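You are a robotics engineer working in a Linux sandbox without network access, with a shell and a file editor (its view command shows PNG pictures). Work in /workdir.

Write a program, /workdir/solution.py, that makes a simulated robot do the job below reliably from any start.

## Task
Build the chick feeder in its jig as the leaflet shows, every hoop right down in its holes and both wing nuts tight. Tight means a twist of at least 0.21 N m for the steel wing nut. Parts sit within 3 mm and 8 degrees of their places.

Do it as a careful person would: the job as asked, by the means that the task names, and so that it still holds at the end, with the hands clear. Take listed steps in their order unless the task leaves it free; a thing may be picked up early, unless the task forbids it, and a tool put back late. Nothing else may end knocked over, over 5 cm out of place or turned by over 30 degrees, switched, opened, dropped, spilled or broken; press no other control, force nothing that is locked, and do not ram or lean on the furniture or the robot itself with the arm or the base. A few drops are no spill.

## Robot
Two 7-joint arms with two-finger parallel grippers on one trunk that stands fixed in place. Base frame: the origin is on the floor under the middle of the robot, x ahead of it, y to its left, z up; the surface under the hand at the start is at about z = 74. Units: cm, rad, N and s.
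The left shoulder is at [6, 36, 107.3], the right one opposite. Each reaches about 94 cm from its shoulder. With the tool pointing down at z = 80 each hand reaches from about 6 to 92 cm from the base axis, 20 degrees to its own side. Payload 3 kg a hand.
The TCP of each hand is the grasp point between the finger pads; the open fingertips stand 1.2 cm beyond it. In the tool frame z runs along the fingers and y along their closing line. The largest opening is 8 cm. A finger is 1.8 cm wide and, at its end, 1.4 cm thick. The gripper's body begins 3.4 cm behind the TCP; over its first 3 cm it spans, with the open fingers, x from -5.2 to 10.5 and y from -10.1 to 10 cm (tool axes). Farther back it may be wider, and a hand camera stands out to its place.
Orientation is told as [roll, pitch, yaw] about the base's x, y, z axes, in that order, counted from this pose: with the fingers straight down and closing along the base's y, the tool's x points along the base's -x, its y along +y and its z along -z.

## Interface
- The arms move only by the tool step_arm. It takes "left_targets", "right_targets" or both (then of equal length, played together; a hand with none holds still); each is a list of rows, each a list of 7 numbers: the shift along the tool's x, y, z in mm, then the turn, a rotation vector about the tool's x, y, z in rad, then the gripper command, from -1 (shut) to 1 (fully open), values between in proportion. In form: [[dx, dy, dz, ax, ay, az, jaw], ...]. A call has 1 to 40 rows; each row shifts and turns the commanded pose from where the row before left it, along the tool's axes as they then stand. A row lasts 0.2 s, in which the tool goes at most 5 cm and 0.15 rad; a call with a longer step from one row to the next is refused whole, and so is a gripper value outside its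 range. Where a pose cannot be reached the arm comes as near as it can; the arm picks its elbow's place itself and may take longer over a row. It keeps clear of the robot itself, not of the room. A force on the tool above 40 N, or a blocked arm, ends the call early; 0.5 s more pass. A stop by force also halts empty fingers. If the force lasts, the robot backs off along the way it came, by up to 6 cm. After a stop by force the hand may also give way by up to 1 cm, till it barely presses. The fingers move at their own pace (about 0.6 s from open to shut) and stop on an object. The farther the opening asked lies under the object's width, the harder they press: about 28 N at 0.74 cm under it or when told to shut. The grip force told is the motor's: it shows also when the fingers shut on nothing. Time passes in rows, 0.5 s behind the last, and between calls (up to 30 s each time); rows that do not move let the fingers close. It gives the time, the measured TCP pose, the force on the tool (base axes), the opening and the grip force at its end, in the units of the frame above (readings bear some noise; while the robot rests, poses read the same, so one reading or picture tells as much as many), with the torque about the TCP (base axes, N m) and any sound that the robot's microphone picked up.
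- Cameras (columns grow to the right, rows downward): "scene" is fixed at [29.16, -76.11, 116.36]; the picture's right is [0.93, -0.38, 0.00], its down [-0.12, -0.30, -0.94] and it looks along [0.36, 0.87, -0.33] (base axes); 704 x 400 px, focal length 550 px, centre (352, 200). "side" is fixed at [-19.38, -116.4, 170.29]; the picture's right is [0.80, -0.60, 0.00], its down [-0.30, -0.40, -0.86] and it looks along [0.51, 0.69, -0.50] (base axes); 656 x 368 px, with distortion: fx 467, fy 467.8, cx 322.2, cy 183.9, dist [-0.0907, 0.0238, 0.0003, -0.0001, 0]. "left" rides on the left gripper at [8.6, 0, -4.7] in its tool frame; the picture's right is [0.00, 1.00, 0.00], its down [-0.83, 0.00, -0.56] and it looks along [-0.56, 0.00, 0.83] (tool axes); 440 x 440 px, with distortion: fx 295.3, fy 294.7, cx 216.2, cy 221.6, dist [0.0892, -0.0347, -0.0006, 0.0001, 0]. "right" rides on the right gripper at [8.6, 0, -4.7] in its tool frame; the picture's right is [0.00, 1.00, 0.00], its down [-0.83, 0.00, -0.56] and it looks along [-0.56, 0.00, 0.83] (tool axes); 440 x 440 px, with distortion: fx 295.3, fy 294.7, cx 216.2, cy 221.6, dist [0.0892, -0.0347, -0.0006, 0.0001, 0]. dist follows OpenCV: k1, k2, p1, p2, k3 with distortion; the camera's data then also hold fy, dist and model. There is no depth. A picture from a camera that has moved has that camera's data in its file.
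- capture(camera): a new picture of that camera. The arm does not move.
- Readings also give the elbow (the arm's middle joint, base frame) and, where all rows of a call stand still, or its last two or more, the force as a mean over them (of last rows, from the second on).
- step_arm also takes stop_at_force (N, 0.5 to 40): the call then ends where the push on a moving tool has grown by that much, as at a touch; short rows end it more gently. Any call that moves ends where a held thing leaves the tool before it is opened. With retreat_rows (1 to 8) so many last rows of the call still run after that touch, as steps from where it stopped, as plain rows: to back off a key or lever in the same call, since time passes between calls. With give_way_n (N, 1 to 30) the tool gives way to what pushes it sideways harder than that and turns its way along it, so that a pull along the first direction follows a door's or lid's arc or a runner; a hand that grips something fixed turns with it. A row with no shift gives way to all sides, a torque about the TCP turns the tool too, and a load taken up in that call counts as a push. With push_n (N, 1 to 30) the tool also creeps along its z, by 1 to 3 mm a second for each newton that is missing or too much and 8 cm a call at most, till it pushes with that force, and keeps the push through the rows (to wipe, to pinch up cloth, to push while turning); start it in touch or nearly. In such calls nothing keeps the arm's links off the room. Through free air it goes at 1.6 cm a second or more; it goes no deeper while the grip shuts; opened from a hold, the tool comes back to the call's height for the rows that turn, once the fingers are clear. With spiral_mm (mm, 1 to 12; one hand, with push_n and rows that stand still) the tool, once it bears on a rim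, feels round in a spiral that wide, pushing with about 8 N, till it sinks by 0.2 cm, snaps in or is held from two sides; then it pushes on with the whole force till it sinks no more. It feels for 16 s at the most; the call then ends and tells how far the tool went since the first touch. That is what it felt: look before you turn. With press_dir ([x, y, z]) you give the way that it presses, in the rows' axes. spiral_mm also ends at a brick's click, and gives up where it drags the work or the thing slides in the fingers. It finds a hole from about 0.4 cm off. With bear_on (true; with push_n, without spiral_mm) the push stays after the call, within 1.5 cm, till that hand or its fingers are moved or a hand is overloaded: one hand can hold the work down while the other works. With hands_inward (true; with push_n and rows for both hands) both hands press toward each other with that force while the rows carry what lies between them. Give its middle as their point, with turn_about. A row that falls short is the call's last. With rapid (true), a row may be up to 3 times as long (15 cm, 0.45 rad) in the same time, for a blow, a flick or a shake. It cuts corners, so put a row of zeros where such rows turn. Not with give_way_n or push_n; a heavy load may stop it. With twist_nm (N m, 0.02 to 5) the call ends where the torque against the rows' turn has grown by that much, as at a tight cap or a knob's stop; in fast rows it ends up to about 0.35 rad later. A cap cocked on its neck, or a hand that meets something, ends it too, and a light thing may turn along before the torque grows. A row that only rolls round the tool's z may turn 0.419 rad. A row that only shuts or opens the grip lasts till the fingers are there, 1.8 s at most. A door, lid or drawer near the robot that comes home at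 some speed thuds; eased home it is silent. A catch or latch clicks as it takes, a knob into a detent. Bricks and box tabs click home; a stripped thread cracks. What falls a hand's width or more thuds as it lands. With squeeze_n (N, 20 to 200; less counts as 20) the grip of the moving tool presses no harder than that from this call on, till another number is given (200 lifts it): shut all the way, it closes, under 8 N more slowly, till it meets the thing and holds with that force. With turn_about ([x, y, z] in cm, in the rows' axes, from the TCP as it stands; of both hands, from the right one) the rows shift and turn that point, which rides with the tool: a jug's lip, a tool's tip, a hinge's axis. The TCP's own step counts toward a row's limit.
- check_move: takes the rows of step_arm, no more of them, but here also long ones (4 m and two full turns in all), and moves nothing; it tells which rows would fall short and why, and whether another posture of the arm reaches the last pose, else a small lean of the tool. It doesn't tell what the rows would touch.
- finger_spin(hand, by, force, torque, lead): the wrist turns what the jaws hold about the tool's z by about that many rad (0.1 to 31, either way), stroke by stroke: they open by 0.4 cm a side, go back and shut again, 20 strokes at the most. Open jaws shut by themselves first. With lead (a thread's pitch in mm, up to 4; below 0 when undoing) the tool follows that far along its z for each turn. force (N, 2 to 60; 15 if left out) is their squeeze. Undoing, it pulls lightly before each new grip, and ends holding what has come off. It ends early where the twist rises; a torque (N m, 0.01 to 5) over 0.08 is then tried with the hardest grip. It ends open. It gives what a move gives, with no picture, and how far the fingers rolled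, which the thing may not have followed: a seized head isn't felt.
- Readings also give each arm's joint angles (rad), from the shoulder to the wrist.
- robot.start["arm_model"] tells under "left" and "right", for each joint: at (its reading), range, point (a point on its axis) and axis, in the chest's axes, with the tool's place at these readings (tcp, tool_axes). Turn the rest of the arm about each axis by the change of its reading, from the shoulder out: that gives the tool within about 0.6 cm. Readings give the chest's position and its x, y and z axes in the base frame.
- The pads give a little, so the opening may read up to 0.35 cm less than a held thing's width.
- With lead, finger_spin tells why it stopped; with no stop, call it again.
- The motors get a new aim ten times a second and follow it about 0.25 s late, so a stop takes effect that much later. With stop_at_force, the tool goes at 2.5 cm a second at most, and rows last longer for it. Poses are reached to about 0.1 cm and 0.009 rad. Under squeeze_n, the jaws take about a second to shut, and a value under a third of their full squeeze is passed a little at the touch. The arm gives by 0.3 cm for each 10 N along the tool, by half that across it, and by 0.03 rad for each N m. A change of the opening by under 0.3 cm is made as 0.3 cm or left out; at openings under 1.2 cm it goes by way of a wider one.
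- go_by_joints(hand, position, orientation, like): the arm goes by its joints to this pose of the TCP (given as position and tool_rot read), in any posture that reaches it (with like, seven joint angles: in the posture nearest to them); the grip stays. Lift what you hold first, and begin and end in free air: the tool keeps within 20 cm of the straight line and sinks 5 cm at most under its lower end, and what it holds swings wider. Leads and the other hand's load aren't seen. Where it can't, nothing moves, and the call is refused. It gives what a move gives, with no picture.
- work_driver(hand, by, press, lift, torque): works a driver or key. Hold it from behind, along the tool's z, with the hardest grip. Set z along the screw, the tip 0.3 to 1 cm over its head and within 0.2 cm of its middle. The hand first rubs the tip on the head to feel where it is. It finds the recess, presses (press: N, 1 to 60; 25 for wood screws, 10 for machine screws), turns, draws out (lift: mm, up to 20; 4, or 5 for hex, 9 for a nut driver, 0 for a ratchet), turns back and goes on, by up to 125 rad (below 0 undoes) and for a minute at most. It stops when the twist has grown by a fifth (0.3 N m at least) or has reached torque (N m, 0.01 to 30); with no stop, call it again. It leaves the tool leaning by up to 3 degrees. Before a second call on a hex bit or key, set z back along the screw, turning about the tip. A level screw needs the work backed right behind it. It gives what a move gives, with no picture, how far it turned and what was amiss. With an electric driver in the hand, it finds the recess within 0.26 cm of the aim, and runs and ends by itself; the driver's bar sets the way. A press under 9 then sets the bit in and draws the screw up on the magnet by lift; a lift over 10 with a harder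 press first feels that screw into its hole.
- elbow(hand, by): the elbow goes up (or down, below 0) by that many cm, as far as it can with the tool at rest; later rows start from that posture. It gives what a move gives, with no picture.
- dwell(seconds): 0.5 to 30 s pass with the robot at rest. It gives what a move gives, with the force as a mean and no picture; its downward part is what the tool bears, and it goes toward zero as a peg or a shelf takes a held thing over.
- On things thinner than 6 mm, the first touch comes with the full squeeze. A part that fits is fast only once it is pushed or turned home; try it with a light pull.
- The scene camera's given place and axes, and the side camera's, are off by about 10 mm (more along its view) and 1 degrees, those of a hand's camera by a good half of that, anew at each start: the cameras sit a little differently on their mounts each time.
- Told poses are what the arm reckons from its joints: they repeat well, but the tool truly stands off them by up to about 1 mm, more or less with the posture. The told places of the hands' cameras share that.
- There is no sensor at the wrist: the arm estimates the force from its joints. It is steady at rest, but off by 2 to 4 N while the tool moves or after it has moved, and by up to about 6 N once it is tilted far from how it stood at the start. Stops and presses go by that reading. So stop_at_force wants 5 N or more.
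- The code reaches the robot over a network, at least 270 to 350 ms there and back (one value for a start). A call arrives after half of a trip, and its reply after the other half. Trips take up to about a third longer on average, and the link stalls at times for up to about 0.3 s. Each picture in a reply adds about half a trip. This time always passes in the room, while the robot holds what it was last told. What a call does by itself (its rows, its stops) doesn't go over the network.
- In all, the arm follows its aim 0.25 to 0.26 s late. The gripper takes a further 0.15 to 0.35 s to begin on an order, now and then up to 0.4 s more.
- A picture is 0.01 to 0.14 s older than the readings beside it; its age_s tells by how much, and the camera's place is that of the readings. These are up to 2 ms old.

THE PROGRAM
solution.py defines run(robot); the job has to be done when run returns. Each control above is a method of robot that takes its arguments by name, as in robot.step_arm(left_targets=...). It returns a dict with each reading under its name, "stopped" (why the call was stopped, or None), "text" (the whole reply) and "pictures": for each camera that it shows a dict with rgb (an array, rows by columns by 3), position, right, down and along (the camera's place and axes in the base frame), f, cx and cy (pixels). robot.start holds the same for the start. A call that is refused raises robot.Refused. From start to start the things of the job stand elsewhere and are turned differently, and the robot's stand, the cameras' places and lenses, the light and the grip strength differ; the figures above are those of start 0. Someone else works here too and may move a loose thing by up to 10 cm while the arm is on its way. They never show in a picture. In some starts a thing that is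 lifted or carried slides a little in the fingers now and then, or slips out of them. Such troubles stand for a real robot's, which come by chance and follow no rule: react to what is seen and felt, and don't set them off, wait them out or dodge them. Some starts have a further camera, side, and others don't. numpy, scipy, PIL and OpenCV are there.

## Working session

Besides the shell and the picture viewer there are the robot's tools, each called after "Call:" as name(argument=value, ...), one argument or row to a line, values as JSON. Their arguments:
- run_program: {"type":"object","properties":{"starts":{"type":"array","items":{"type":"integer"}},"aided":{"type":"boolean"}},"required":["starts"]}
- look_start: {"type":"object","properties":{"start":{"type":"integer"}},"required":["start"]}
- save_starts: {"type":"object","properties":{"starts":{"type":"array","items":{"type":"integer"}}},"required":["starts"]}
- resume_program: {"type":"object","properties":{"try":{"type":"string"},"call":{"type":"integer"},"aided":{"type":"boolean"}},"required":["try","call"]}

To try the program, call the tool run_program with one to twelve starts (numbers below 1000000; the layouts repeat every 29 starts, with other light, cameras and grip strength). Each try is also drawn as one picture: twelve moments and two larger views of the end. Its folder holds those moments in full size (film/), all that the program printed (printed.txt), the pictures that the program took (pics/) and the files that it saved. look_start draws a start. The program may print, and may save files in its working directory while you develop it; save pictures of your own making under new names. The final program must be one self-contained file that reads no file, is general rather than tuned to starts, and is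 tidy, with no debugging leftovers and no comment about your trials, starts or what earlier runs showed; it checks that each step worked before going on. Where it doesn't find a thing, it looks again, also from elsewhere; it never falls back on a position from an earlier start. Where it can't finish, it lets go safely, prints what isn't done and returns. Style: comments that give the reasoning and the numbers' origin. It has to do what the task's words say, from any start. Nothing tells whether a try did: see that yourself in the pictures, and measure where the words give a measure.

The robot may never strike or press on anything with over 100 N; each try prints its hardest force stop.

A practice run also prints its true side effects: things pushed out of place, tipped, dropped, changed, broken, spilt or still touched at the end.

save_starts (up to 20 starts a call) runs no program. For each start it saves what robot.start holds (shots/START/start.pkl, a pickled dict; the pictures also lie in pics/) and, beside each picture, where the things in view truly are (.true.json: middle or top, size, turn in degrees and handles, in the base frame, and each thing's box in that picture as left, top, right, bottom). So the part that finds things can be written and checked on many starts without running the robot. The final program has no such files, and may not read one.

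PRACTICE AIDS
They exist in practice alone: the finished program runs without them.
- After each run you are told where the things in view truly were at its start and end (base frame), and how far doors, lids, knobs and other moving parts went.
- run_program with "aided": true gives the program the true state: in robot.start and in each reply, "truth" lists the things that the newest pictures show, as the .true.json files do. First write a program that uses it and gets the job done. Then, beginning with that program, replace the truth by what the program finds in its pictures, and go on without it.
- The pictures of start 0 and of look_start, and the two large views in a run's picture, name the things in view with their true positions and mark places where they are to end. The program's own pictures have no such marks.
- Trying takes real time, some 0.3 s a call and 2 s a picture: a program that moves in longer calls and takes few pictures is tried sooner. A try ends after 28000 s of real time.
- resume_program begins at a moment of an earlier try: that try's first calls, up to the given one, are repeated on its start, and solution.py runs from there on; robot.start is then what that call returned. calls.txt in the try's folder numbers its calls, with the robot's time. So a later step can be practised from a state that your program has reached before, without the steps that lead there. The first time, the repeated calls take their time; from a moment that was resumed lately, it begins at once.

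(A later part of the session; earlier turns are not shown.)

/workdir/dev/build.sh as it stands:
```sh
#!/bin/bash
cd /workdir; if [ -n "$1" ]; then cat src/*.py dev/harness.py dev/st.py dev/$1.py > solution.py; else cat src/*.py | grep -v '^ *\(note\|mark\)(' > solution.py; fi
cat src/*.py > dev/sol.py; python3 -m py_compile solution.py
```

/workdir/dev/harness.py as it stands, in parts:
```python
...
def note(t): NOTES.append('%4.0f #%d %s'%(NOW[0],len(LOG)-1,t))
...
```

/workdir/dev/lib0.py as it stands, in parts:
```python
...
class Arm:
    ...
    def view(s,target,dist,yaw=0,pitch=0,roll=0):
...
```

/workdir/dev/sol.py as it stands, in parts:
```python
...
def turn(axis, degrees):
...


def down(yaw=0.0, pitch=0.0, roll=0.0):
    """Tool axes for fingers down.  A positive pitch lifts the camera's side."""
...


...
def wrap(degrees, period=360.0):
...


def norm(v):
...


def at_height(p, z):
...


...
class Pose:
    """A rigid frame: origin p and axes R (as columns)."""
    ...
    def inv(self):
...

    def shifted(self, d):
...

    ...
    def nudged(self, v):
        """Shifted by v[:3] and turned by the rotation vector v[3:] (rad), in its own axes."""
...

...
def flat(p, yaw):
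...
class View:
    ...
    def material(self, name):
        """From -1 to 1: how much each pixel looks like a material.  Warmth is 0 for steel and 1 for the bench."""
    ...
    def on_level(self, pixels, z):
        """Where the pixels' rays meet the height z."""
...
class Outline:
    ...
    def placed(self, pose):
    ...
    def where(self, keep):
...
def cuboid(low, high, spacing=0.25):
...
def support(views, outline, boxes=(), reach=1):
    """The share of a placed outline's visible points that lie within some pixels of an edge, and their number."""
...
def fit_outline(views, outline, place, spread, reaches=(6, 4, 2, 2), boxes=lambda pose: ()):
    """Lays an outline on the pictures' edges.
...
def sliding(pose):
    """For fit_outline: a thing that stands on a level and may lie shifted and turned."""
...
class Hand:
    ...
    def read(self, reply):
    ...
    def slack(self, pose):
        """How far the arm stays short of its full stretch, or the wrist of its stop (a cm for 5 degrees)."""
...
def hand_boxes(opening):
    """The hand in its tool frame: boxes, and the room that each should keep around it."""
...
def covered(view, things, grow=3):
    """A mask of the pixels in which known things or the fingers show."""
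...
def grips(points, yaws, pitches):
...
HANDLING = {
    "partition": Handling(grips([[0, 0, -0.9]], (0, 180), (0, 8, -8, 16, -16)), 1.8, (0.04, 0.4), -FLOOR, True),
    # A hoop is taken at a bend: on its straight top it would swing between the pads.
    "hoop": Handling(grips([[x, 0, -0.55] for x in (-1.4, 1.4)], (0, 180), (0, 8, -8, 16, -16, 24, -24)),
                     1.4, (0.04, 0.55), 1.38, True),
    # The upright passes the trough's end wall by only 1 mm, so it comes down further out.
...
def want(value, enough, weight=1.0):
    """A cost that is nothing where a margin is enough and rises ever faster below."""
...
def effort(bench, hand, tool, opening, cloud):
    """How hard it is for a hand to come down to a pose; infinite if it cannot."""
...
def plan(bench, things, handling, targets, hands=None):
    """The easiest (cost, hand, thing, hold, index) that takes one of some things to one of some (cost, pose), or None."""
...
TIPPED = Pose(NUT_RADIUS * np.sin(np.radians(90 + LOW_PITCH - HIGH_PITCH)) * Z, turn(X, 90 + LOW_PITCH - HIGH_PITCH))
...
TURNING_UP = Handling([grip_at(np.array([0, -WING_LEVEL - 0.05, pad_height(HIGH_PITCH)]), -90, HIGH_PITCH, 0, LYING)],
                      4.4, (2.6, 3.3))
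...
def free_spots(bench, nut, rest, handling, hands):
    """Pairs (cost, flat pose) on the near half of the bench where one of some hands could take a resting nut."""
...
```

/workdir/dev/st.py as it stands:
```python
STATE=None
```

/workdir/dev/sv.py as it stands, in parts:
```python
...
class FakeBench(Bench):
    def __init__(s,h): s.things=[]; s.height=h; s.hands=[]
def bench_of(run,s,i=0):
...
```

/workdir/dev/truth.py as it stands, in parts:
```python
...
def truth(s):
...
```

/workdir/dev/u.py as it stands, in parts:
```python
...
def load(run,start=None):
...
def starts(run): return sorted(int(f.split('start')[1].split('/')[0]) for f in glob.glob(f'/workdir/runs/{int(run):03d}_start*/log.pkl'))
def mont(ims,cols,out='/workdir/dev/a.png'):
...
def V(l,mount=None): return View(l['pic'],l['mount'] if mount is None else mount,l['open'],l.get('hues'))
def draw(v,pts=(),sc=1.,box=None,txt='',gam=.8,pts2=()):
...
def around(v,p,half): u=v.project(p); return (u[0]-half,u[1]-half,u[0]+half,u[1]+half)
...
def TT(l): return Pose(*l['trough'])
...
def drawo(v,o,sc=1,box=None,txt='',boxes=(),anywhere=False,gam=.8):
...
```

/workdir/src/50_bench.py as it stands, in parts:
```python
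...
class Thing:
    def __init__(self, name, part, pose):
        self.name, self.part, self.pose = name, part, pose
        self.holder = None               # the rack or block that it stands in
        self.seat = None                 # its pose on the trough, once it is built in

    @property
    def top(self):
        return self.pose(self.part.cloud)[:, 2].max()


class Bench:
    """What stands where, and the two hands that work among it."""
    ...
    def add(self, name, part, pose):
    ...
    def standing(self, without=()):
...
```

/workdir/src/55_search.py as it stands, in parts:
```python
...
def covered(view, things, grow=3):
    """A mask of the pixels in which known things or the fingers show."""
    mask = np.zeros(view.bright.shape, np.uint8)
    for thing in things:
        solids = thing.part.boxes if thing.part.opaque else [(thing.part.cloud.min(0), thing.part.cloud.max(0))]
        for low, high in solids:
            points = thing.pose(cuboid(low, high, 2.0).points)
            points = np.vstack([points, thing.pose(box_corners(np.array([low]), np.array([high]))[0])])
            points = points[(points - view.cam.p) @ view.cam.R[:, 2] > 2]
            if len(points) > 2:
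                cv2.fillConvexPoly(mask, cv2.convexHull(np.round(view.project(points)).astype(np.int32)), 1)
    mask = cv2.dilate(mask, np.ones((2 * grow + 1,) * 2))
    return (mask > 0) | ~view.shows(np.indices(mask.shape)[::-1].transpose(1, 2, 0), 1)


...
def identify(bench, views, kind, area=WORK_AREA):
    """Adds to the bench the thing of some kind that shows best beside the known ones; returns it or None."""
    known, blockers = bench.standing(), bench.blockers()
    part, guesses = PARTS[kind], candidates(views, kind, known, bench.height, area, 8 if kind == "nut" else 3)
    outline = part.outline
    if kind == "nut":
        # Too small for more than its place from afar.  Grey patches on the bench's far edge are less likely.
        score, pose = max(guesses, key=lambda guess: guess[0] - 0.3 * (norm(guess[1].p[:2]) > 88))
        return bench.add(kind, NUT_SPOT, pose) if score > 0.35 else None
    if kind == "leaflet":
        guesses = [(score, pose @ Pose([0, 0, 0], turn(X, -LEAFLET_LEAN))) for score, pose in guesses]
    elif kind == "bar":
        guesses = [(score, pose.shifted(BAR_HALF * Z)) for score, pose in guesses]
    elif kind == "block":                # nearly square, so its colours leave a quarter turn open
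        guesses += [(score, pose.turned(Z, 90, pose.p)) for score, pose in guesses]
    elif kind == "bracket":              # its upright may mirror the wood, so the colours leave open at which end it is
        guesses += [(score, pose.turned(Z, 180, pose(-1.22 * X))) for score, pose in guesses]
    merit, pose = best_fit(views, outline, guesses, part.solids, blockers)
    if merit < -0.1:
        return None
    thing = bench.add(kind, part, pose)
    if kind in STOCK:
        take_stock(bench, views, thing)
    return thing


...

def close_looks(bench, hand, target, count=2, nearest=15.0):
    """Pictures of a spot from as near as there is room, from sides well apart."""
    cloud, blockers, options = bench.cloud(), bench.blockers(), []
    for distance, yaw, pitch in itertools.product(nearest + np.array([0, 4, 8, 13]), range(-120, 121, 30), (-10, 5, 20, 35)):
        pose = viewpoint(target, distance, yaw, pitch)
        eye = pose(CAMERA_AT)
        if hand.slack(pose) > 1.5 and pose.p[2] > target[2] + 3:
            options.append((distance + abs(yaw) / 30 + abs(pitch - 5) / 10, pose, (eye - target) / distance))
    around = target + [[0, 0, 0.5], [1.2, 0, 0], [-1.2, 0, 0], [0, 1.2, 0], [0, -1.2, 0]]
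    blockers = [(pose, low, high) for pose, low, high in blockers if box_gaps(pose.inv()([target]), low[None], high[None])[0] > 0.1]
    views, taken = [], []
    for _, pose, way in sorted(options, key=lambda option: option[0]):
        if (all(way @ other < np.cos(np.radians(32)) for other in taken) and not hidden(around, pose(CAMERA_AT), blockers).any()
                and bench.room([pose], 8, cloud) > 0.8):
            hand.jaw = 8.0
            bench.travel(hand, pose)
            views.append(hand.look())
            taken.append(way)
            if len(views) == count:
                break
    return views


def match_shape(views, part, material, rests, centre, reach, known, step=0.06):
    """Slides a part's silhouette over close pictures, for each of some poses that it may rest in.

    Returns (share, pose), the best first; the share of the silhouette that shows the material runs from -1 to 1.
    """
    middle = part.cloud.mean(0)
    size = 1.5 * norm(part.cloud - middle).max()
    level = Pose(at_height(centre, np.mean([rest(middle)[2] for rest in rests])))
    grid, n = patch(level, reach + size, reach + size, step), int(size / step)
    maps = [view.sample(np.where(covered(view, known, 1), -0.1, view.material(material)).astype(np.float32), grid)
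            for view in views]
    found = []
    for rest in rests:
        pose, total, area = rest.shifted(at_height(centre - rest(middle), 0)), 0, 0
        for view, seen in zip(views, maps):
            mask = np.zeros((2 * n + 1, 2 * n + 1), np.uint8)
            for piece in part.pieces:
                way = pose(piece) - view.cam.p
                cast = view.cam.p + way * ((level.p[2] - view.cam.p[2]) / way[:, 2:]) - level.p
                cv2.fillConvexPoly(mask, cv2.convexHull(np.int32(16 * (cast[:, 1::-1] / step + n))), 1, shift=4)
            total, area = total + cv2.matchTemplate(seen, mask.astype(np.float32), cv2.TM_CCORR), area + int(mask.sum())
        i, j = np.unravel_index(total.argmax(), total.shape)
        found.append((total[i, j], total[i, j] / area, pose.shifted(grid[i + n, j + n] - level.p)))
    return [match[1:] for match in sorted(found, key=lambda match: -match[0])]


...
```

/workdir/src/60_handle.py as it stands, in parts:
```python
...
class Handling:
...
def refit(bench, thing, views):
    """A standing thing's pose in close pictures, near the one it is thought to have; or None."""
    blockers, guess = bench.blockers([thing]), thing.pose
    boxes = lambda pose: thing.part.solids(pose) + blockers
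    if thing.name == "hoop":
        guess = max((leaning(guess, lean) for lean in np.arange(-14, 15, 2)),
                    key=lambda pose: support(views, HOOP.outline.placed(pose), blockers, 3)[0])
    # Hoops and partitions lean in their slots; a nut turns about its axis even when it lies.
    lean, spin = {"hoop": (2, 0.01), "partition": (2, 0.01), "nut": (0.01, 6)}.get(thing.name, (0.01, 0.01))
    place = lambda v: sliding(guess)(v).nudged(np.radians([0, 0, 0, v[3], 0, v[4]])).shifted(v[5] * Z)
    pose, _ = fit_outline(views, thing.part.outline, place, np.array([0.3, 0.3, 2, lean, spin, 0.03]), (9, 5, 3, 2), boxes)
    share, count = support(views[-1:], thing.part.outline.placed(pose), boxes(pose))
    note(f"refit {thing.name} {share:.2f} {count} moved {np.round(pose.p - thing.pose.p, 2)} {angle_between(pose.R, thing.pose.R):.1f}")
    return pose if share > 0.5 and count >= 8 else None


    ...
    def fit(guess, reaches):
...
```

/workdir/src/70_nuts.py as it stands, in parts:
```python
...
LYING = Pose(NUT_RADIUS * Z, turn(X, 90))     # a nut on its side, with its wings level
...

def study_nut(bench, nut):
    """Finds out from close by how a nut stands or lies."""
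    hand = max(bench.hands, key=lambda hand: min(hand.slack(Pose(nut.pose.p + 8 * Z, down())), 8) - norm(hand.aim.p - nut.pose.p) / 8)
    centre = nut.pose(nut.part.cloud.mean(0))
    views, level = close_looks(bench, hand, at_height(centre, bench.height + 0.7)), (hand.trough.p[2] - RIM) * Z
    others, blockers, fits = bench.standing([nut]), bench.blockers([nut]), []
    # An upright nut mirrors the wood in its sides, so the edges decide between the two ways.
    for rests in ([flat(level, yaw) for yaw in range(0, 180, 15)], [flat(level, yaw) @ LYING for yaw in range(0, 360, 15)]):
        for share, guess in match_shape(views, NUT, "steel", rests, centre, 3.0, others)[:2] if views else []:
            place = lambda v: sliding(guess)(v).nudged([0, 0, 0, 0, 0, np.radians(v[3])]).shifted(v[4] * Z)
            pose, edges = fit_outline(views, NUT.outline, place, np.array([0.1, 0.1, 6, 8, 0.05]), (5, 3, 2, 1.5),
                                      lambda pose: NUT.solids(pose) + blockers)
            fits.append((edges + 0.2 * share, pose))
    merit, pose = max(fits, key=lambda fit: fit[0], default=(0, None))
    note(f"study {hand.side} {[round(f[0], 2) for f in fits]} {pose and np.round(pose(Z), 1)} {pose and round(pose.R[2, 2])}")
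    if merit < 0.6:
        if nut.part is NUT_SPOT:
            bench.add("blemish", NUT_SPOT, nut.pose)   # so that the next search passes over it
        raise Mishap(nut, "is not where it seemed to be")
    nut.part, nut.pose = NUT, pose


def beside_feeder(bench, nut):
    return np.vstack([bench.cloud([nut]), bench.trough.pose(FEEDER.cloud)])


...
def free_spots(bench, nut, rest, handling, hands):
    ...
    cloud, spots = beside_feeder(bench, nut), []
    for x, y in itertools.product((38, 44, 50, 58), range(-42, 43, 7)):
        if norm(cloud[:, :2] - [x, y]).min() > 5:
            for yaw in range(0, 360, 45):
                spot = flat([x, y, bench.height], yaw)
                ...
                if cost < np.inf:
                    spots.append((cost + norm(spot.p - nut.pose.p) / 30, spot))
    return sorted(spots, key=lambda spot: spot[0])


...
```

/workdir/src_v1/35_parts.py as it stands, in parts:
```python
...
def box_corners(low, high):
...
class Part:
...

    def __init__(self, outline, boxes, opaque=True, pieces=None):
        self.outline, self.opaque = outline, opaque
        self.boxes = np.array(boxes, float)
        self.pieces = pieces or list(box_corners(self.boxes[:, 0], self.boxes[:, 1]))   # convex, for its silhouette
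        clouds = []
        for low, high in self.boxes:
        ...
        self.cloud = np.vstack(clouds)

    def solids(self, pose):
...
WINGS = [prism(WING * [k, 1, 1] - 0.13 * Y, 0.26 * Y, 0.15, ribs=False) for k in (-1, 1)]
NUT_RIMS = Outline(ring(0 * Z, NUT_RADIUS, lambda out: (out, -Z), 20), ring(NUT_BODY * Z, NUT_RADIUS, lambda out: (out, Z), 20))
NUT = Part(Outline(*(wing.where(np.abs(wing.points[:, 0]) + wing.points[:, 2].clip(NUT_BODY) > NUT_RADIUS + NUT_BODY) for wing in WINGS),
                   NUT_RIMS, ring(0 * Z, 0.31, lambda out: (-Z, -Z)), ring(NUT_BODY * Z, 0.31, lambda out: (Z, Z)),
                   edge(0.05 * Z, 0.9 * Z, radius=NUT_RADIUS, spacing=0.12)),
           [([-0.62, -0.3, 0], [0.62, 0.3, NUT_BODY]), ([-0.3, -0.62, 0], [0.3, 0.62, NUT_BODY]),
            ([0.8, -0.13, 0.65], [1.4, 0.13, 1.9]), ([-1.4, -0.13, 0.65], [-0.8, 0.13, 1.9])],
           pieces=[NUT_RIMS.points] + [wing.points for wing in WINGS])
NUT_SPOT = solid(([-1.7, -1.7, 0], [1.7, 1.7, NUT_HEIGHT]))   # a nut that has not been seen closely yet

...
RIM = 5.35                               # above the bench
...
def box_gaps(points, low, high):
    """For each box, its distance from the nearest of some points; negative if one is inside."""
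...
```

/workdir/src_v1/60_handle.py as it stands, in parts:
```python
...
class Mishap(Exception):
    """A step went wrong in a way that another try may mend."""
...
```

```bash
cd /workdir && python3 - <<'E'
s=open('src/55_search.py').read()
s=s.replace('def match_shape(views, part, material, rests, centre, reach, known, step=0.06):','def match_shape(views, pieces, material, rests, centre, reach, known, step=0.06):')
s=s.replace('''Slides a part's silhouette over close pictures''','''Slides the silhouette of some convex pieces over close pictures''').replace("for each of some poses that it may rest in","for each of some poses that they may rest in")
s=s.replace('''    middle = part.cloud.mean(0)
    size = 1.5 * norm(part.cloud - middle).max()
''','''    middle = np.vstack(pieces).mean(0)
    size = 1.5 * norm(np.vstack(pieces) - middle).max()
''').replace("for piece in part.pieces:","for piece in pieces:")
s=s.replace('''def close_looks(bench, hand, target, count=2, nearest=15.0):
    """Pictures of a spot from as near as there is room, from sides well apart."""
    cloud, blockers, options = bench.cloud(), bench.blockers(), []''','''def close_looks(bench, hand, thing, target, count=2, nearest=15.0):
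    """Pictures of a spot on a thing, from as near as there is room and from sides well apart."""
    cloud, blockers, options = bench.cloud(), bench.blockers([thing]), []''')
s=s.replace("box_gaps(pose.inv()([target]), low[None], high[None])[0] > 0.1]","box_gaps(pose.inv()(around), low[None], high[None])[0] > 0]")
s=s.replace('''    blockers = [(pose, low, high) for pose, low, high in blockers if box_gaps(pose.inv()(around), low[None], high[None])[0] > 0]
''','''    around = around[[all(box_gaps(pose.inv()([point]), low[None], high[None])[0] > 0.4 for pose, low, high in blockers)
                     for point in around]]
''')
s=s.replace('''    known, blockers = bench.standing(), bench.blockers()
    part, guesses''','''    known, blockers = bench.standing(), bench.blockers()
    part, guesses''')
open('src/55_search.py','w').write(s)

s=open('src/35_parts.py').read()
s=s.replace("def __init__(self, outline, boxes, opaque=True, pieces=None):","def __init__(self, outline, boxes, opaque=True):")
s=s.replace("        self.pieces = pieces or list(box_corners(self.boxes[:, 0], self.boxes[:, 1]))   # convex, for its silhouette\n","")
s=s.replace('''[-0.8, 0.13, 1.9])],
           pieces=[NUT_RIMS.points] + [wing.points for wing in WINGS])
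''','''[-0.8, 0.13, 1.9])])
NUT_PIECES = [NUT_RIMS.points] + [wing.points for wing in WINGS]
''')
open('src/35_parts.py','w').write(s)

s=open('src/70_nuts.py').read()
a=s.index('def study_nut'); b=s.index('def beside_feeder')
s=s[:a]+'''def fit_nut(bench, nut, views, level):
    """The best (merit, pose) for a nut that stands or lies on a level, near where it is thought to be."""
    others, blockers, fits = bench.standing([nut]), bench.blockers([nut]), []
    # The sides of an upright nut mirror the wood; only what faces up looks like steel.
    tops = [piece[piece[:, 2] > low] for piece, low in zip(NUT_PIECES, (0.9, 1.6, 1.6))]
    for pieces, rests in ((tops, [flat(level * Z, yaw) for yaw in range(0, 180, 15)]),
                          (NUT_PIECES, [flat(level * Z, yaw) @ LYING for yaw in range(0, 360, 15)])):
        for share, guess in match_shape(views, pieces, "steel", rests, nut.middle, 3.0, others)[:3]:
            place = lambda v: sliding(guess)(v).nudged([0, 0, 0, 0, 0, np.radians(v[3])]).shifted(v[4] * Z)
            pose, edges = fit_outline(views, NUT.outline, place, np.array([0.1, 0.1, 6, 8, 0.05]), (5, 3, 2, 1.5),
                                      lambda pose: NUT.solids(pose) + blockers)
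            fits.append((edges + 0.2 * share, pose))
    note(f"study {[round(float(f[0]), 2) for f in fits]}")
    return max(fits, key=lambda fit: fit[0])


def study_nut(bench, nut):
    """Finds out from close by how a nut stands or lies."""
    hand = max(bench.hands, key=lambda hand: min(hand.slack(Pose(nut.middle + 8 * Z, down())), 8) - norm(hand.aim.p - nut.middle) / 8)
    views = close_looks(bench, hand, nut, at_height(nut.middle, bench.height + 0.7))
    merit, pose = fit_nut(bench, nut, views, hand.trough.p[2] - RIM) if views else (0, None)
    note(f"  {hand.side} {pose and np.round(pose(Z), 1)} {pose and round(pose.R[2, 2])}")
    if merit < 0.65:
        if nut.part is NUT_SPOT:
            bench.add("blemish", NUT_SPOT, nut.pose)   # so that the next search passes over it
        raise Mishap(nut, "is not where it seemed to be")
    nut.part, nut.pose = NUT, pose


'''+s[b:]
open('src/70_nuts.py','w').write(s)

s=open('src/50_bench.py').read()
s=s.replace('''    @property
    def top(self):''','''    @property
    def middle(self):
        return self.pose(self.part.cloud.mean(0))

    @property
    def top(self):''')
open('src/50_bench.py','w').write(s)

s=open('src/60_handle.py').read()
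s=s.replace('''    share, count = support(views[-1:], thing.part.outline.placed(pose), boxes(pose))
''','''    # The newest picture that shows enough of it tells whether it is still there.
    seen = [support([view], thing.part.outline.placed(pose), boxes(pose)) for view in views[::-1]]
    share, count = next((found for found in seen if found[1] >= 15), seen[0])
''')
open('src/60_handle.py','w').write(s)
E
dev/build.sh e11; cd dev; cat > t.py <<'E'
from sv import *
import sys,sol
runs=[(r,s) for r in (19,20) for s in starts(r)]
for r,s in runs[int(sys.argv[1])::2]:
    L=load(r,s); idx=[i for i,l in enumerate(L) if l['tag']=='close_looks']
    B=bench_of(r,s,0); nuts=[t for t in B.things if t.name=='nut']; 
    for i,j in list(zip(idx[::2],idx[1::2]))[:2]:
        views=[V(L[i]),V(L[j])]; c=views[0].on_level(views[0].K[:2,2],74.7)
        nut=min(nuts,key=lambda t:norm(t.pose.p-c)); out=[]; sol.note=out.append
        m,p=fit_nut(B,nut,views,TT(L[i]).p[2]-RIM)
        T=min([b for b in truth(s) if 'nut' in b['name']],key=lambda b:norm(np.array(b['centre'][:2])-c[:2]))
        print(r,s,out,(p(Z)-T['centre']).round(2),round(wrap(p.yaw-T['yaw'],180)),T['tilt'],round(p.R[2,2]),flush=True)
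E
for i in 0 1; do OMP_NUM_THREADS=1 python3 t.py $i & done; wait
```

```text
20 0 ['study [0.25, 0.64, 0.33, 0.19, 0.29, 0.31]'] [-2.51 -2.83 -0.02] 27 0 1
20 1 ['study [0.56, 0.59, 0.53, 0.97, 0.67, 0.96]'] [-0.02  0.09 -0.07] 0 90 0
20 0 ['study [0.54, 0.49, 0.4, 0.98, 0.97, 0.83]'] [-0.14  0.02 -0.02] 0 90 0
20 1 ['study [0.57, 0.55, 0.66, 1.0, 1.01, 0.75]'] [ 0.04  0.11 -0.08] 1 90 0
20 5 ['study [0.49, 0.5, 0.5, 0.99, 0.97, 0.87]'] [-0.05  0.03  0.11] 0 90 0
20 20 ['study [0.46, 0.43, 0.5, 0.98, 0.95, 0.75]'] [-0.01 -0.08 -0.06] -1 90 0
20 20 ['study [0.49, 0.54, 0.5, 0.94, 0.79, 0.93]'] [ 0.01 -0.09 -0.07] -1 90 0
20 5 ['study [0.52, 0.44, 0.52, 1.02, 1.01, 0.79]'] [ 0.06 -0.04  0.08] 0 90 0
```

```bash
cd /workdir/dev; cat > t.py <<'E'
from sv import *
L=load(20,0); B=bench_of(20,0,0); nut=[t for t in B.things if t.name=='nut'][0]; ims=[]
for i in (25,26):
    v=V(L[i]); box=around(v,[72.2,-2.3,75],70)
    ims.append(drawo(v,NUT.outline.placed(flat([72.2,-2.3,74],-84)),3.5,box))
    m=np.where(covered(v,B.standing([nut]),1),-.1,v.material('steel')); v.rgb=np.dstack([np.uint8((m+1)*127)]*3); ims.append(draw(v,(),3.5,box,gam=1))
    print(v.hues)
mont(ims,2)
print([l['tag'] for l in load(19,18)][24:])
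E
python3 t.py
```

```text
[array([-0.093, -0.069], dtype=float32), array([0.3  , 0.117], dtype=float32)]
[array([-0.093, -0.069], dtype=float32), array([0.3  , 0.117], dtype=float32)]
['overview', 'nut0', 'nut0', 'nut1', 'nut1', 'nut1']
```

View /workdir/dev/a.png

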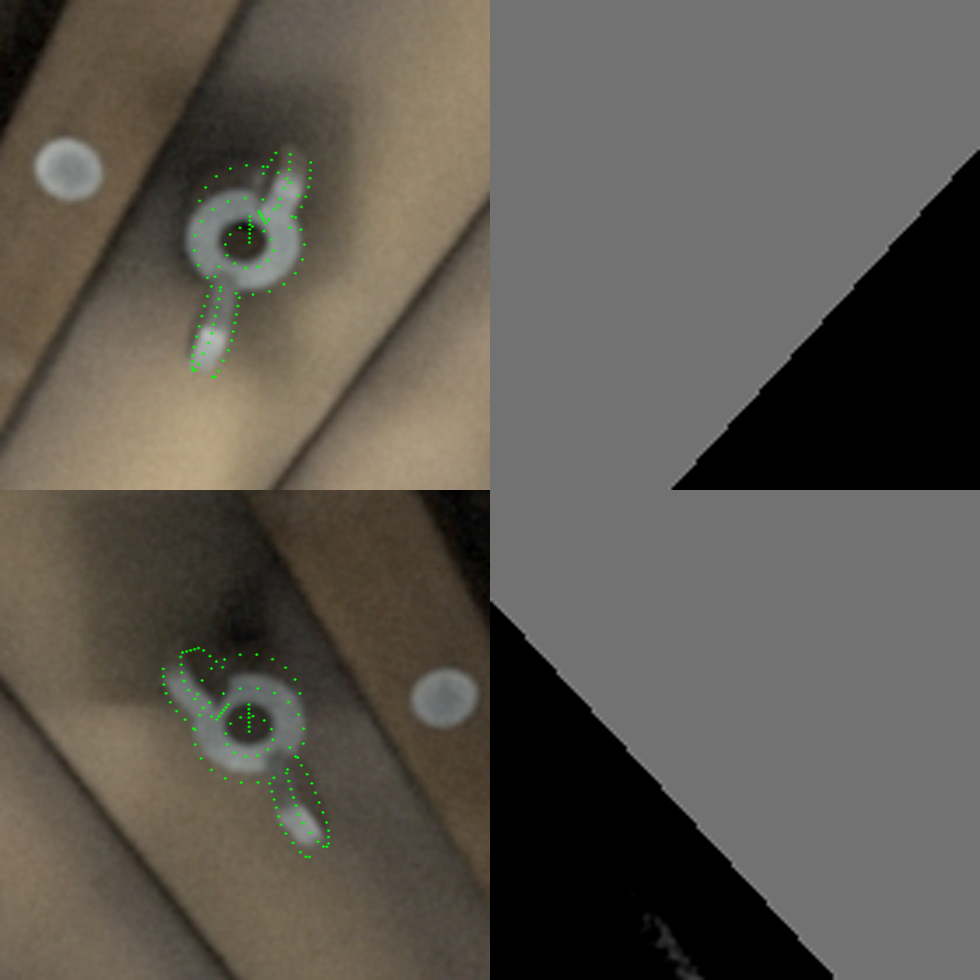

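```bash
cd /workdir && python3 - <<'E'
s=open('src/55_search.py').read()
old=s[s.index("            points = thing.pose(cuboid(low, high, 2.0).points)"):s.index("            if len(points) > 2:")]
s=s.replace(old,'''            points = thing.pose(np.vstack([cuboid(low, high, 1.5).points, box_corners(np.array([low]), np.array([high]))[0]]))
            seen = view.cam.inv()(points)
            points = points[np.abs(seen[:, :2]).max(1) < 1.3 * seen[:, 2]]   # as far out as the lens's model holds
''')
open('src/55_search.py','w').write(s)
E
dev/build.sh e11; cd dev; cat > t.py <<'E'
from sv import *
import sys,sol
runs=[(r,s) for r in (19,20) for s in starts(r)]
for r,s in runs[int(sys.argv[1])::2]:
    L=load(r,s); idx=[i for i,l in enumerate(L) if l['tag']=='close_looks' or l['tag'][:3]=='nut' and L[i-2]['tag']!=l['tag']]
    B=bench_of(r,s,0); nuts=[t for t in B.things if t.name=='nut']; 
    for i,j in list(zip(idx[::2],idx[1::2]))[:2]:
        views=[V(L[i]),V(L[j])]; c=views[0].on_level(views[0].K[:2,2],74.7)
        nut=min(nuts,key=lambda t:norm(t.pose.p-c)); out=[]; sol.note=out.append
        m,p=fit_nut(B,nut,views,TT(L[i]).p[2]-RIM)
        T=min([b for b in truth(s) if 'nut' in b['name']],key=lambda b:norm(np.array(b['centre'][:2])-c[:2]))
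        print(r,s,out,(p(Z)-T['centre']).round(2),round(wrap(p.yaw-T['yaw'],180)),T['tilt'],round(p.R[2,2]),flush=True)
E
for i in 0 1; do OMP_NUM_THREADS=1 python3 t.py $i & done; wait
cat > t2.py <<'E'
from sv import *
B=bench_of(20,5,0); nut=[t for t in B.things if t.name=='nut'][0]; nut.part=NUT
I=Pose([0,0,0])
for P in (flat([44,-21,74.05],135),flat([44,-14,74.05],90),flat([58,-35,74.05],45)):
  nut.pose=P@LYING
  print([round(effort(B,h,nut.pose@TURNING_UP.grips[0][1].inv(),4.4,B.cloud()),1) for h in B.hands],TURNING_UP.grips[0][0])
  for h in B.hands:
    sp=free_spots(B,nut,I,HANDLING['nut'],[h]); c=plan(B,[nut],TURNING_UP,[(c,s@TIPPED) for c,s in sp]); print(len(sp),round(sp[0][0],1),c and (c[0],c[1].side,sp[c[4]][1].p,sp[c[4]][0]))
T=flat([38,0,74.05],0)@TIPPED@TURNING_UP.grips[0][1].inv(); low,high,need=hand_boxes(4.4); print(T(box_corners(low,high))[...,2].min(1)-74.05-need)
E
python3 t2.py
```

```text
19 16 ['study [0.58, 0.57, 0.54, 1.01, 1.01, 0.75]'] [ 0.06 -0.07 -0.11] 0 90 0
19 6 ['study [0.45, 0.43, 0.52, 1.05, 1.04, 0.83]'] [ 0.02 -0.01 -0.05] 1 90 0
19 16 ['study [0.49, 0.5, 0.54, 0.94, 0.94, 0.75]'] [ 0.05 -0.07 -0.12] 1 90 0
19 6 ['study [0.95, 0.77, 0.77, 0.42, 0.36, 0.36]'] [ 0.02  0.03 -0.09] 0 0 1
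19 18 ['study [0.58, 0.56, 0.45, 1.03, 1.01, 0.82]'] [-0.01 -0.02 -0.02] 1 90 0
19 17 ['study [0.44, 0.43, 0.6, 1.03, 1.02, 0.75]'] [-0.04  0.03  0.07] 0 90 0
19 17 ['study [0.52, 0.5, 0.39, 1.03, 1.0, 0.96]'] [-0.03 -0.03  0.09] 0 90 0
19 18 ['study [0.93, 0.71, 0.75, 0.31, 0.37, 0.35]'] [-0.01 -0.12 -0.09] -1 0 1
19 20 ['study [0.52, 0.5, 0.4, 1.02, 0.94, 0.96]'] [-0.06 -0.06 -0.12] 0 90 0
19 19 ['study [0.47, 0.46, 0.48, 0.99, 0.92, 0.81]'] [ 0.01 -0.   -0.05] -1 90 0
19 20 ['study [-0.1, -0.09, -0.1, -0.08, -0.08, -0.1]'] [11.56 59.88 -0.09] -3 90 0
19 19 ['study [0.49, 0.52, 0.52, 1.01, 0.92, 0.84]'] [ 0.06  0.01 -0.09] -1 90 0
19 22 ['study [0.54, 0.57, 0.53, 1.01, 1.0, 0.81]'] [-0.02 -0.03 -0.06] 1 90 0
19 21 ['study [0.59, 0.63, 0.55, 0.98, 0.98, 0.78]'] [-0.03 -0.03 -0.01] 1 90 0
19 22 ['study [0.52, 0.5, 0.5, 0.99, 0.96, 0.84]'] [ 0.   -0.03  0.  ] 1 90 0
19 21 ['study [0.51, 0.47, 0.5, 0.94, 0.81, 0.8]'] [-0.05 -0.02  0.01] 0 90 0
20 0 ['study [0.93, 0.83, 0.65, 0.43, 0.55, 0.41]'] [-0.07 -0.07 -0.12] 0 0 1
20 1 ['study [0.72, 0.64, 0.73, 1.02, 1.01, 0.76]'] [-0.02  0.09 -0.07] 0 90 0
20 1 ['study [0.57, 0.55, 0.66, 1.0, 1.01, 0.75]'] [ 0.04  0.11 -0.08] 1 90 0
20 0 ['study [0.58, 0.57, 0.43, 1.07, 1.06, 0.83]'] [-0.14  0.02 -0.02] 0 90 0
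20 20 ['study [0.56, 0.5, 0.48, 1.06, 1.05, 0.84]'] [-0.01 -0.09 -0.05] -1 90 0
20 5 ['study [0.49, 0.5, 0.5, 0.99, 0.97, 0.87]'] [-0.05  0.03  0.11] 0 90 0
20 20 ['study [0.51, 0.53, 0.53, 1.01, 1.0, 0.85]'] [ 0.01 -0.1  -0.08] -2 90 0
20 5 ['study [0.52, 0.44, 0.52, 1.02, 1.01, 0.79]'] [ 0.06 -0.04  0.08] 0 90 0
[inf, inf] 5.75
180 0.2 None
164 0.2 None
[inf, inf] 5.75
180 0.0 None
164 0.0 None
[inf, 0.3] 5.75
180 0.7 (np.float64(7.335150534142522), 'right', array([ 38.   , -35.   ,  74.048]), np.float64(0.667077200828612))
164 0.0 (np.float64(6.691473064528004), 'right', array([ 58.   , -35.   ,  74.048]), np.float64(0.023399731214094287))
[ 0.376  1.859  0.376  1.859  3.505  5.458  6.766  0.195  1.077  7.543 12.489]
```

```bash
cd /workdir && python3 - <<'E'
s=open('src/70_nuts.py').read()
s=s.replace("merit < 0.65","merit < 0.78")
s=s.replace('''    nut.part, nut.pose = NUT, pose
''','''    # It is taken as if its wings were level, however it has rolled.
    nut.part, nut.pose = NUT, Pose(pose.p, turn(Z, pose.yaw) @ (LYING.R if pose.R[2, 2] < 0.7 else np.eye(3)))
''')
s=s.replace('''        if norm(cloud[:, :2] - [x, y]).min() > 5:
''','''        space = norm(cloud[:, :2] - [x, y]).min()
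        if space > 5:
''').replace("spots.append((cost + norm(spot.p - nut.pose.p) / 30, spot))","spots.append((cost + want(space, 13, 0.03) + norm(spot.p - nut.pose.p) / 30, spot))")
open('src/70_nuts.py','w').write(s)
E
dev/build.sh e11
```

```text
(no output)
```

Call:
run_program(
  starts=[0,1,5,20],
  aided=true,
)

```text
start 0: the program ran to its end; ended at 1284 s after 631 calls; force stops 0; side effects: none; picture: runs/021_start0/film.png
truly, at the start (base frame, cm): trough partition middle [52.9, 24.0, 77.2], turned -100.0 degrees; trough partition middle [52.2, 20.1, 77.2], turned -100.0 degrees; wire hoop middle [82.2, 28.4, 77.5], turned -91.0 degrees; wire hoop middle [82.1, 25.1, 77.5], turned -91.0 degrees; wire hoop middle [82.0, 21.9, 77.5], turned -91.0 degrees; wire hoop middle [82.0, 18.7, 77.5], turned -91.0 degrees; wire hoop middle [81.9, 15.5, 77.5], turned -91.0 degrees; wire hoop middle [81.8, 12.4, 77.5], turned -91.0 degrees; wire hoop middle [81.8, 9.1, 77.5], turned -91.0 degrees; wire hoop middle [81.7, 6.0, 77.5], turned -91.0 degrees; fork bracket middle [48.6, -26.8, 80.2], turned 18.0 degrees; fork bracket middle [61.9, -33.5, 80.2], turned -109.0 degrees; red spinner bar middle [82.6, -13.4, 74.8], turned -93.0 degrees; steel wing nut middle [72.2, -2.3, 75.0], turned -84.0 degrees; steel wing nut middle [71.8, -13.7, 74.7], turned 79.0 degrees; partition block middle [52.6, 22.1, 75.0], turned -100.0 degrees
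truly, at the end (base frame, cm): trough partition middle [51.9, 23.1, 77.2], turned -104.0 degrees; trough partition middle [51.0, 19.2, 77.2], turned -104.0 degrees; wire hoop middle [82.2, 28.4, 77.5], turned -91.0 degrees; wire hoop middle [82.1, 25.1, 77.5], turned -91.0 degrees; wire hoop middle [82.0, 21.9, 77.5], turned -91.0 degrees; wire hoop middle [82.0, 18.7, 77.5], turned -91.0 degrees; wire hoop middle [81.9, 15.5, 77.5], turned -91.0 degrees; wire hoop middle [81.8, 12.4, 77.5], turned -91.0 degrees; wire hoop middle [81.8, 9.1, 77.5], turned -91.0 degrees; wire hoop middle [81.7, 6.0, 77.5], turned -91.0 degrees; fork bracket middle [64.0, 13.4, 81.7], turned 91.0 degrees; fork bracket middle [64.1, -17.4, 81.7], turned -93.0 degrees; red spinner bar middle [82.6, -13.4, 74.8], turned -93.0 degrees; steel wing nut middle [64.0, 14.6, 76.7], turned 131.0 degrees; steel wing nut middle [68.2, -20.2, 76.5], turned 38.0 degrees; partition block middle [51.5, 21.2, 75.0], turned -104.0 degrees
missing []

start 1: the program ran to its end; ended at 607 s after 343 calls; force stops 0; side effects: none; picture: runs/021_start1/film.png
truly, at the start (base frame, cm): trough partition middle [51.3, 15.6, 77.2], turned -100.0 degrees; trough partition middle [50.6, 11.7, 77.2], turned -100.0 degrees; wire hoop middle [75.8, 7.0, 77.5], turned -89.0 degrees; wire hoop middle [75.8, 3.7, 77.5], turned -89.0 degrees; wire hoop middle [75.9, 0.5, 77.5], turned -89.0 degrees; wire hoop middle [76.0, -2.7, 77.5], turned -89.0 degrees; wire hoop middle [76.1, -5.9, 77.5], turned -89.0 degrees; wire hoop middle [76.2, -9.0, 77.5], turned -89.0 degrees; wire hoop middle [76.2, -12.3, 77.5], turned -89.0 degrees; wire hoop middle [76.3, -15.4, 77.5], turned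 -89.0 degrees; fork bracket middle [51.3, -38.7, 80.2], turned -86.0 degrees; fork bracket middle [62.4, -48.1, 80.2], turned -7.0 degrees; red spinner bar middle [84.1, -35.3, 74.8], turned 14.0 degrees; steel wing nut middle [67.3, -11.5, 74.7], turned 170.0 degrees; steel wing nut middle [71.4, -22.2, 74.7], turned 14.0 degrees; partition block middle [50.9, 13.7, 75.0], turned -100.0 degrees
truly, at the end (base frame, cm): trough partition middle [51.3, 15.6, 77.2], turned -100.0 degrees; trough partition middle [50.6, 11.7, 77.2], turned -100.0 degrees; wire hoop middle [75.8, 7.0, 77.5], turned -89.0 degrees; wire hoop middle [75.8, 3.7, 77.5], turned -89.0 degrees; wire hoop middle [75.9, 0.5, 77.5], turned -89.0 degrees; wire hoop middle [76.0, -2.7, 77.5], turned -89.0 degrees; wire hoop middle [76.1, -5.9, 77.5], turned -89.0 degrees; wire hoop middle [76.2, -9.0, 77.5], turned -89.0 degrees; wire hoop middle [76.2, -12.3, 77.5], turned -89.0 degrees; wire hoop middle [76.3, -15.4, 77.5], turned -89.0 degrees; fork bracket middle [51.3, -38.7, 80.2], turned -86.0 degrees; fork bracket middle [62.4, -48.1, 80.2], turned -7.0 degrees; red spinner bar middle [84.1, -35.3, 74.8], turned 14.0 degrees; steel wing nut middle [37.8, -14.2, 75.0], turned 107.0 degrees; steel wing nut middle [38.9, -30.9, 74.6], turned 15.0 degrees; partition block middle [50.9, 13.7, 75.0], turned -100.0 degrees
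missing []
the nut was not between the jaws: looking again
the nut is not where it seemed to be: looking again
the nut is not where it seemed to be: looking again
the nut is not where it seemed to be: looking again
the nut is not where it seemed to be: looking again
the nut is not where it seemed to be: looking again
the nut is not where it seemed to be: looking again
TROUBLE the nut is not to be found

start 5: the program ran to its end; ended at 249 s after 139 calls; force stops 0; side effects: none; picture: runs/021_start5/film.png
truly, at the start (base frame, cm): trough partition middle [56.9, 28.3, 77.2], turned -123.0 degrees; trough partition middle [54.7, 24.9, 77.2], turned -123.0 degrees; wire hoop middle [75.7, 20.4, 77.5], turned -95.0 degrees; wire hoop middle [75.4, 17.2, 77.5], turned -95.0 degrees; wire hoop middle [75.2, 14.0, 77.5], turned -95.0 degrees; wire hoop middle [74.9, 10.8, 77.5], turned -95.0 degrees; wire hoop middle [74.6, 7.6, 77.5], turned -95.0 degrees; wire hoop middle [74.4, 4.5, 77.5], turned -95.0 degrees; wire hoop middle [74.1, 1.2, 77.5], turned -95.0 degrees; wire hoop middle [73.9, -1.9, 77.5], turned -95.0 degrees; fork bracket middle [45.0, -21.7, 80.2], turned -158.0 degrees; fork bracket middle [52.6, -46.6, 80.2], turned -77.0 degrees; red spinner bar middle [78.2, -24.4, 74.8], turned -90.0 degrees; steel wing nut middle [71.5, -22.7, 74.7], turned -70.0 degrees; steel wing nut middle [72.8, -16.4, 74.7], turned -134.0 degrees; partition block middle [55.8, 26.6, 75.0], turned -123.0 degrees
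truly, at the end (base frame, cm): trough partition middle [56.9, 28.3, 77.2], turned -123.0 degrees; trough partition middle [54.7, 24.9, 77.2], turned -123.0 degrees; wire hoop middle [75.7, 20.4, 77.5], turned -95.0 degrees; wire hoop middle [75.4, 17.2, 77.5], turned -95.0 degrees; wire hoop middle [75.2, 14.0, 77.5], turned -95.0 degrees; wire hoop middle [74.9, 10.8, 77.5], turned -95.0 degrees; wire hoop middle [74.6, 7.6, 77.5], turned -95.0 degrees; wire hoop middle [74.4, 4.5, 77.5], turned -95.0 degrees; wire hoop middle [74.1, 1.2, 77.5], turned -95.0 degrees; wire hoop middle [73.9, -1.9, 77.5], turned -95.0 degrees; fork bracket middle [45.0, -21.7, 80.2], turned -158.0 degrees; fork bracket middle [52.6, -46.6, 80.2], turned -77.0 degrees; red spinner bar middle [78.2, -24.4, 74.8], turned -90.0 degrees; steel wing nut middle [71.5, -22.7, 74.7], turned -70.0 degrees; steel wing nut middle [44.6, 15.8, 74.6], turned -63.0 degrees; partition block middle [55.8, 26.6, 75.0], turned -123.0 degrees
missing []
the nut slipped out of the jaws: looking again
the nut is not where it seemed to be: looking again
TROUBLE the nut is not to be found

start 20: the program ran to its end; ended at 1124 s after 546 calls; force stops 0; side effects: none; picture: runs/021_start20/film.png
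truly, at the start (base frame, cm): trough partition middle [53.7, 36.7, 77.2], turned -107.0 degrees; trough partition middle [52.5, 32.9, 77.2], turned -107.0 degrees; wire hoop middle [81.8, 28.6, 77.5], turned -98.0 degrees; wire hoop middle [81.4, 25.4, 77.5], turned -98.0 degrees; wire hoop middle [81.0, 22.2, 77.5], turned -98.0 degrees; wire hoop middle [80.5, 19.0, 77.5], turned -98.0 degrees; wire hoop middle [80.1, 15.8, 77.5], turned -98.0 degrees; wire hoop middle [79.7, 12.8, 77.5], turned -98.0 degrees; wire hoop middle [79.2, 9.5, 77.5], turned -98.0 degrees; wire hoop middle [78.8, 6.4, 77.5], turned -98.0 degrees; fork bracket middle [53.3, -9.6, 80.2], turned -146.0 degrees; fork bracket middle [50.7, -29.9, 80.2], turned 138.0 degrees; red spinner bar middle [82.6, -13.8, 74.8], turned -90.0 degrees; steel wing nut middle [73.4, -16.7, 74.7], turned -76.0 degrees; steel wing nut middle [72.0, -5.3, 74.7], turned -100.0 degrees; feeder trough middle [64.0, 3.0, 77.3], turned -90.0 degrees
truly, at the end (base frame, cm): trough partition middle [53.7, 36.7, 77.2], turned -107.0 degrees; trough partition middle [52.5, 32.9, 77.2], turned -107.0 degrees; wire hoop middle [81.8, 28.6, 77.5], turned -98.0 degrees; wire hoop middle [81.4, 25.4, 77.5], turned -98.0 degrees; wire hoop middle [81.0, 22.2, 77.5], turned -98.0 degrees; wire hoop middle [80.5, 19.0, 77.5], turned -98.0 degrees; wire hoop middle [80.1, 15.8, 77.5], turned -98.0 degrees; wire hoop middle [79.7, 12.8, 77.5], turned -98.0 degrees; wire hoop middle [79.2, 9.5, 77.5], turned -98.0 degrees; wire hoop middle [78.8, 6.4, 77.5], turned -98.0 degrees; fork bracket middle [64.0, -12.4, 81.7], turned -90.0 degrees; fork bracket middle [64.2, 18.4, 81.7], turned 93.0 degrees; red spinner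 bar middle [82.6, -13.8, 74.8], turned -90.0 degrees; steel wing nut middle [63.9, -13.6, 76.7], turned 140.0 degrees; steel wing nut middle [64.1, 19.6, 76.7], turned 129.0 degrees; partition block middle [53.1, 34.8, 75.0], turned -107.0 degrees
missing []
the nut was not between the jaws: looking again
the nut was not between the jaws: looking again
```

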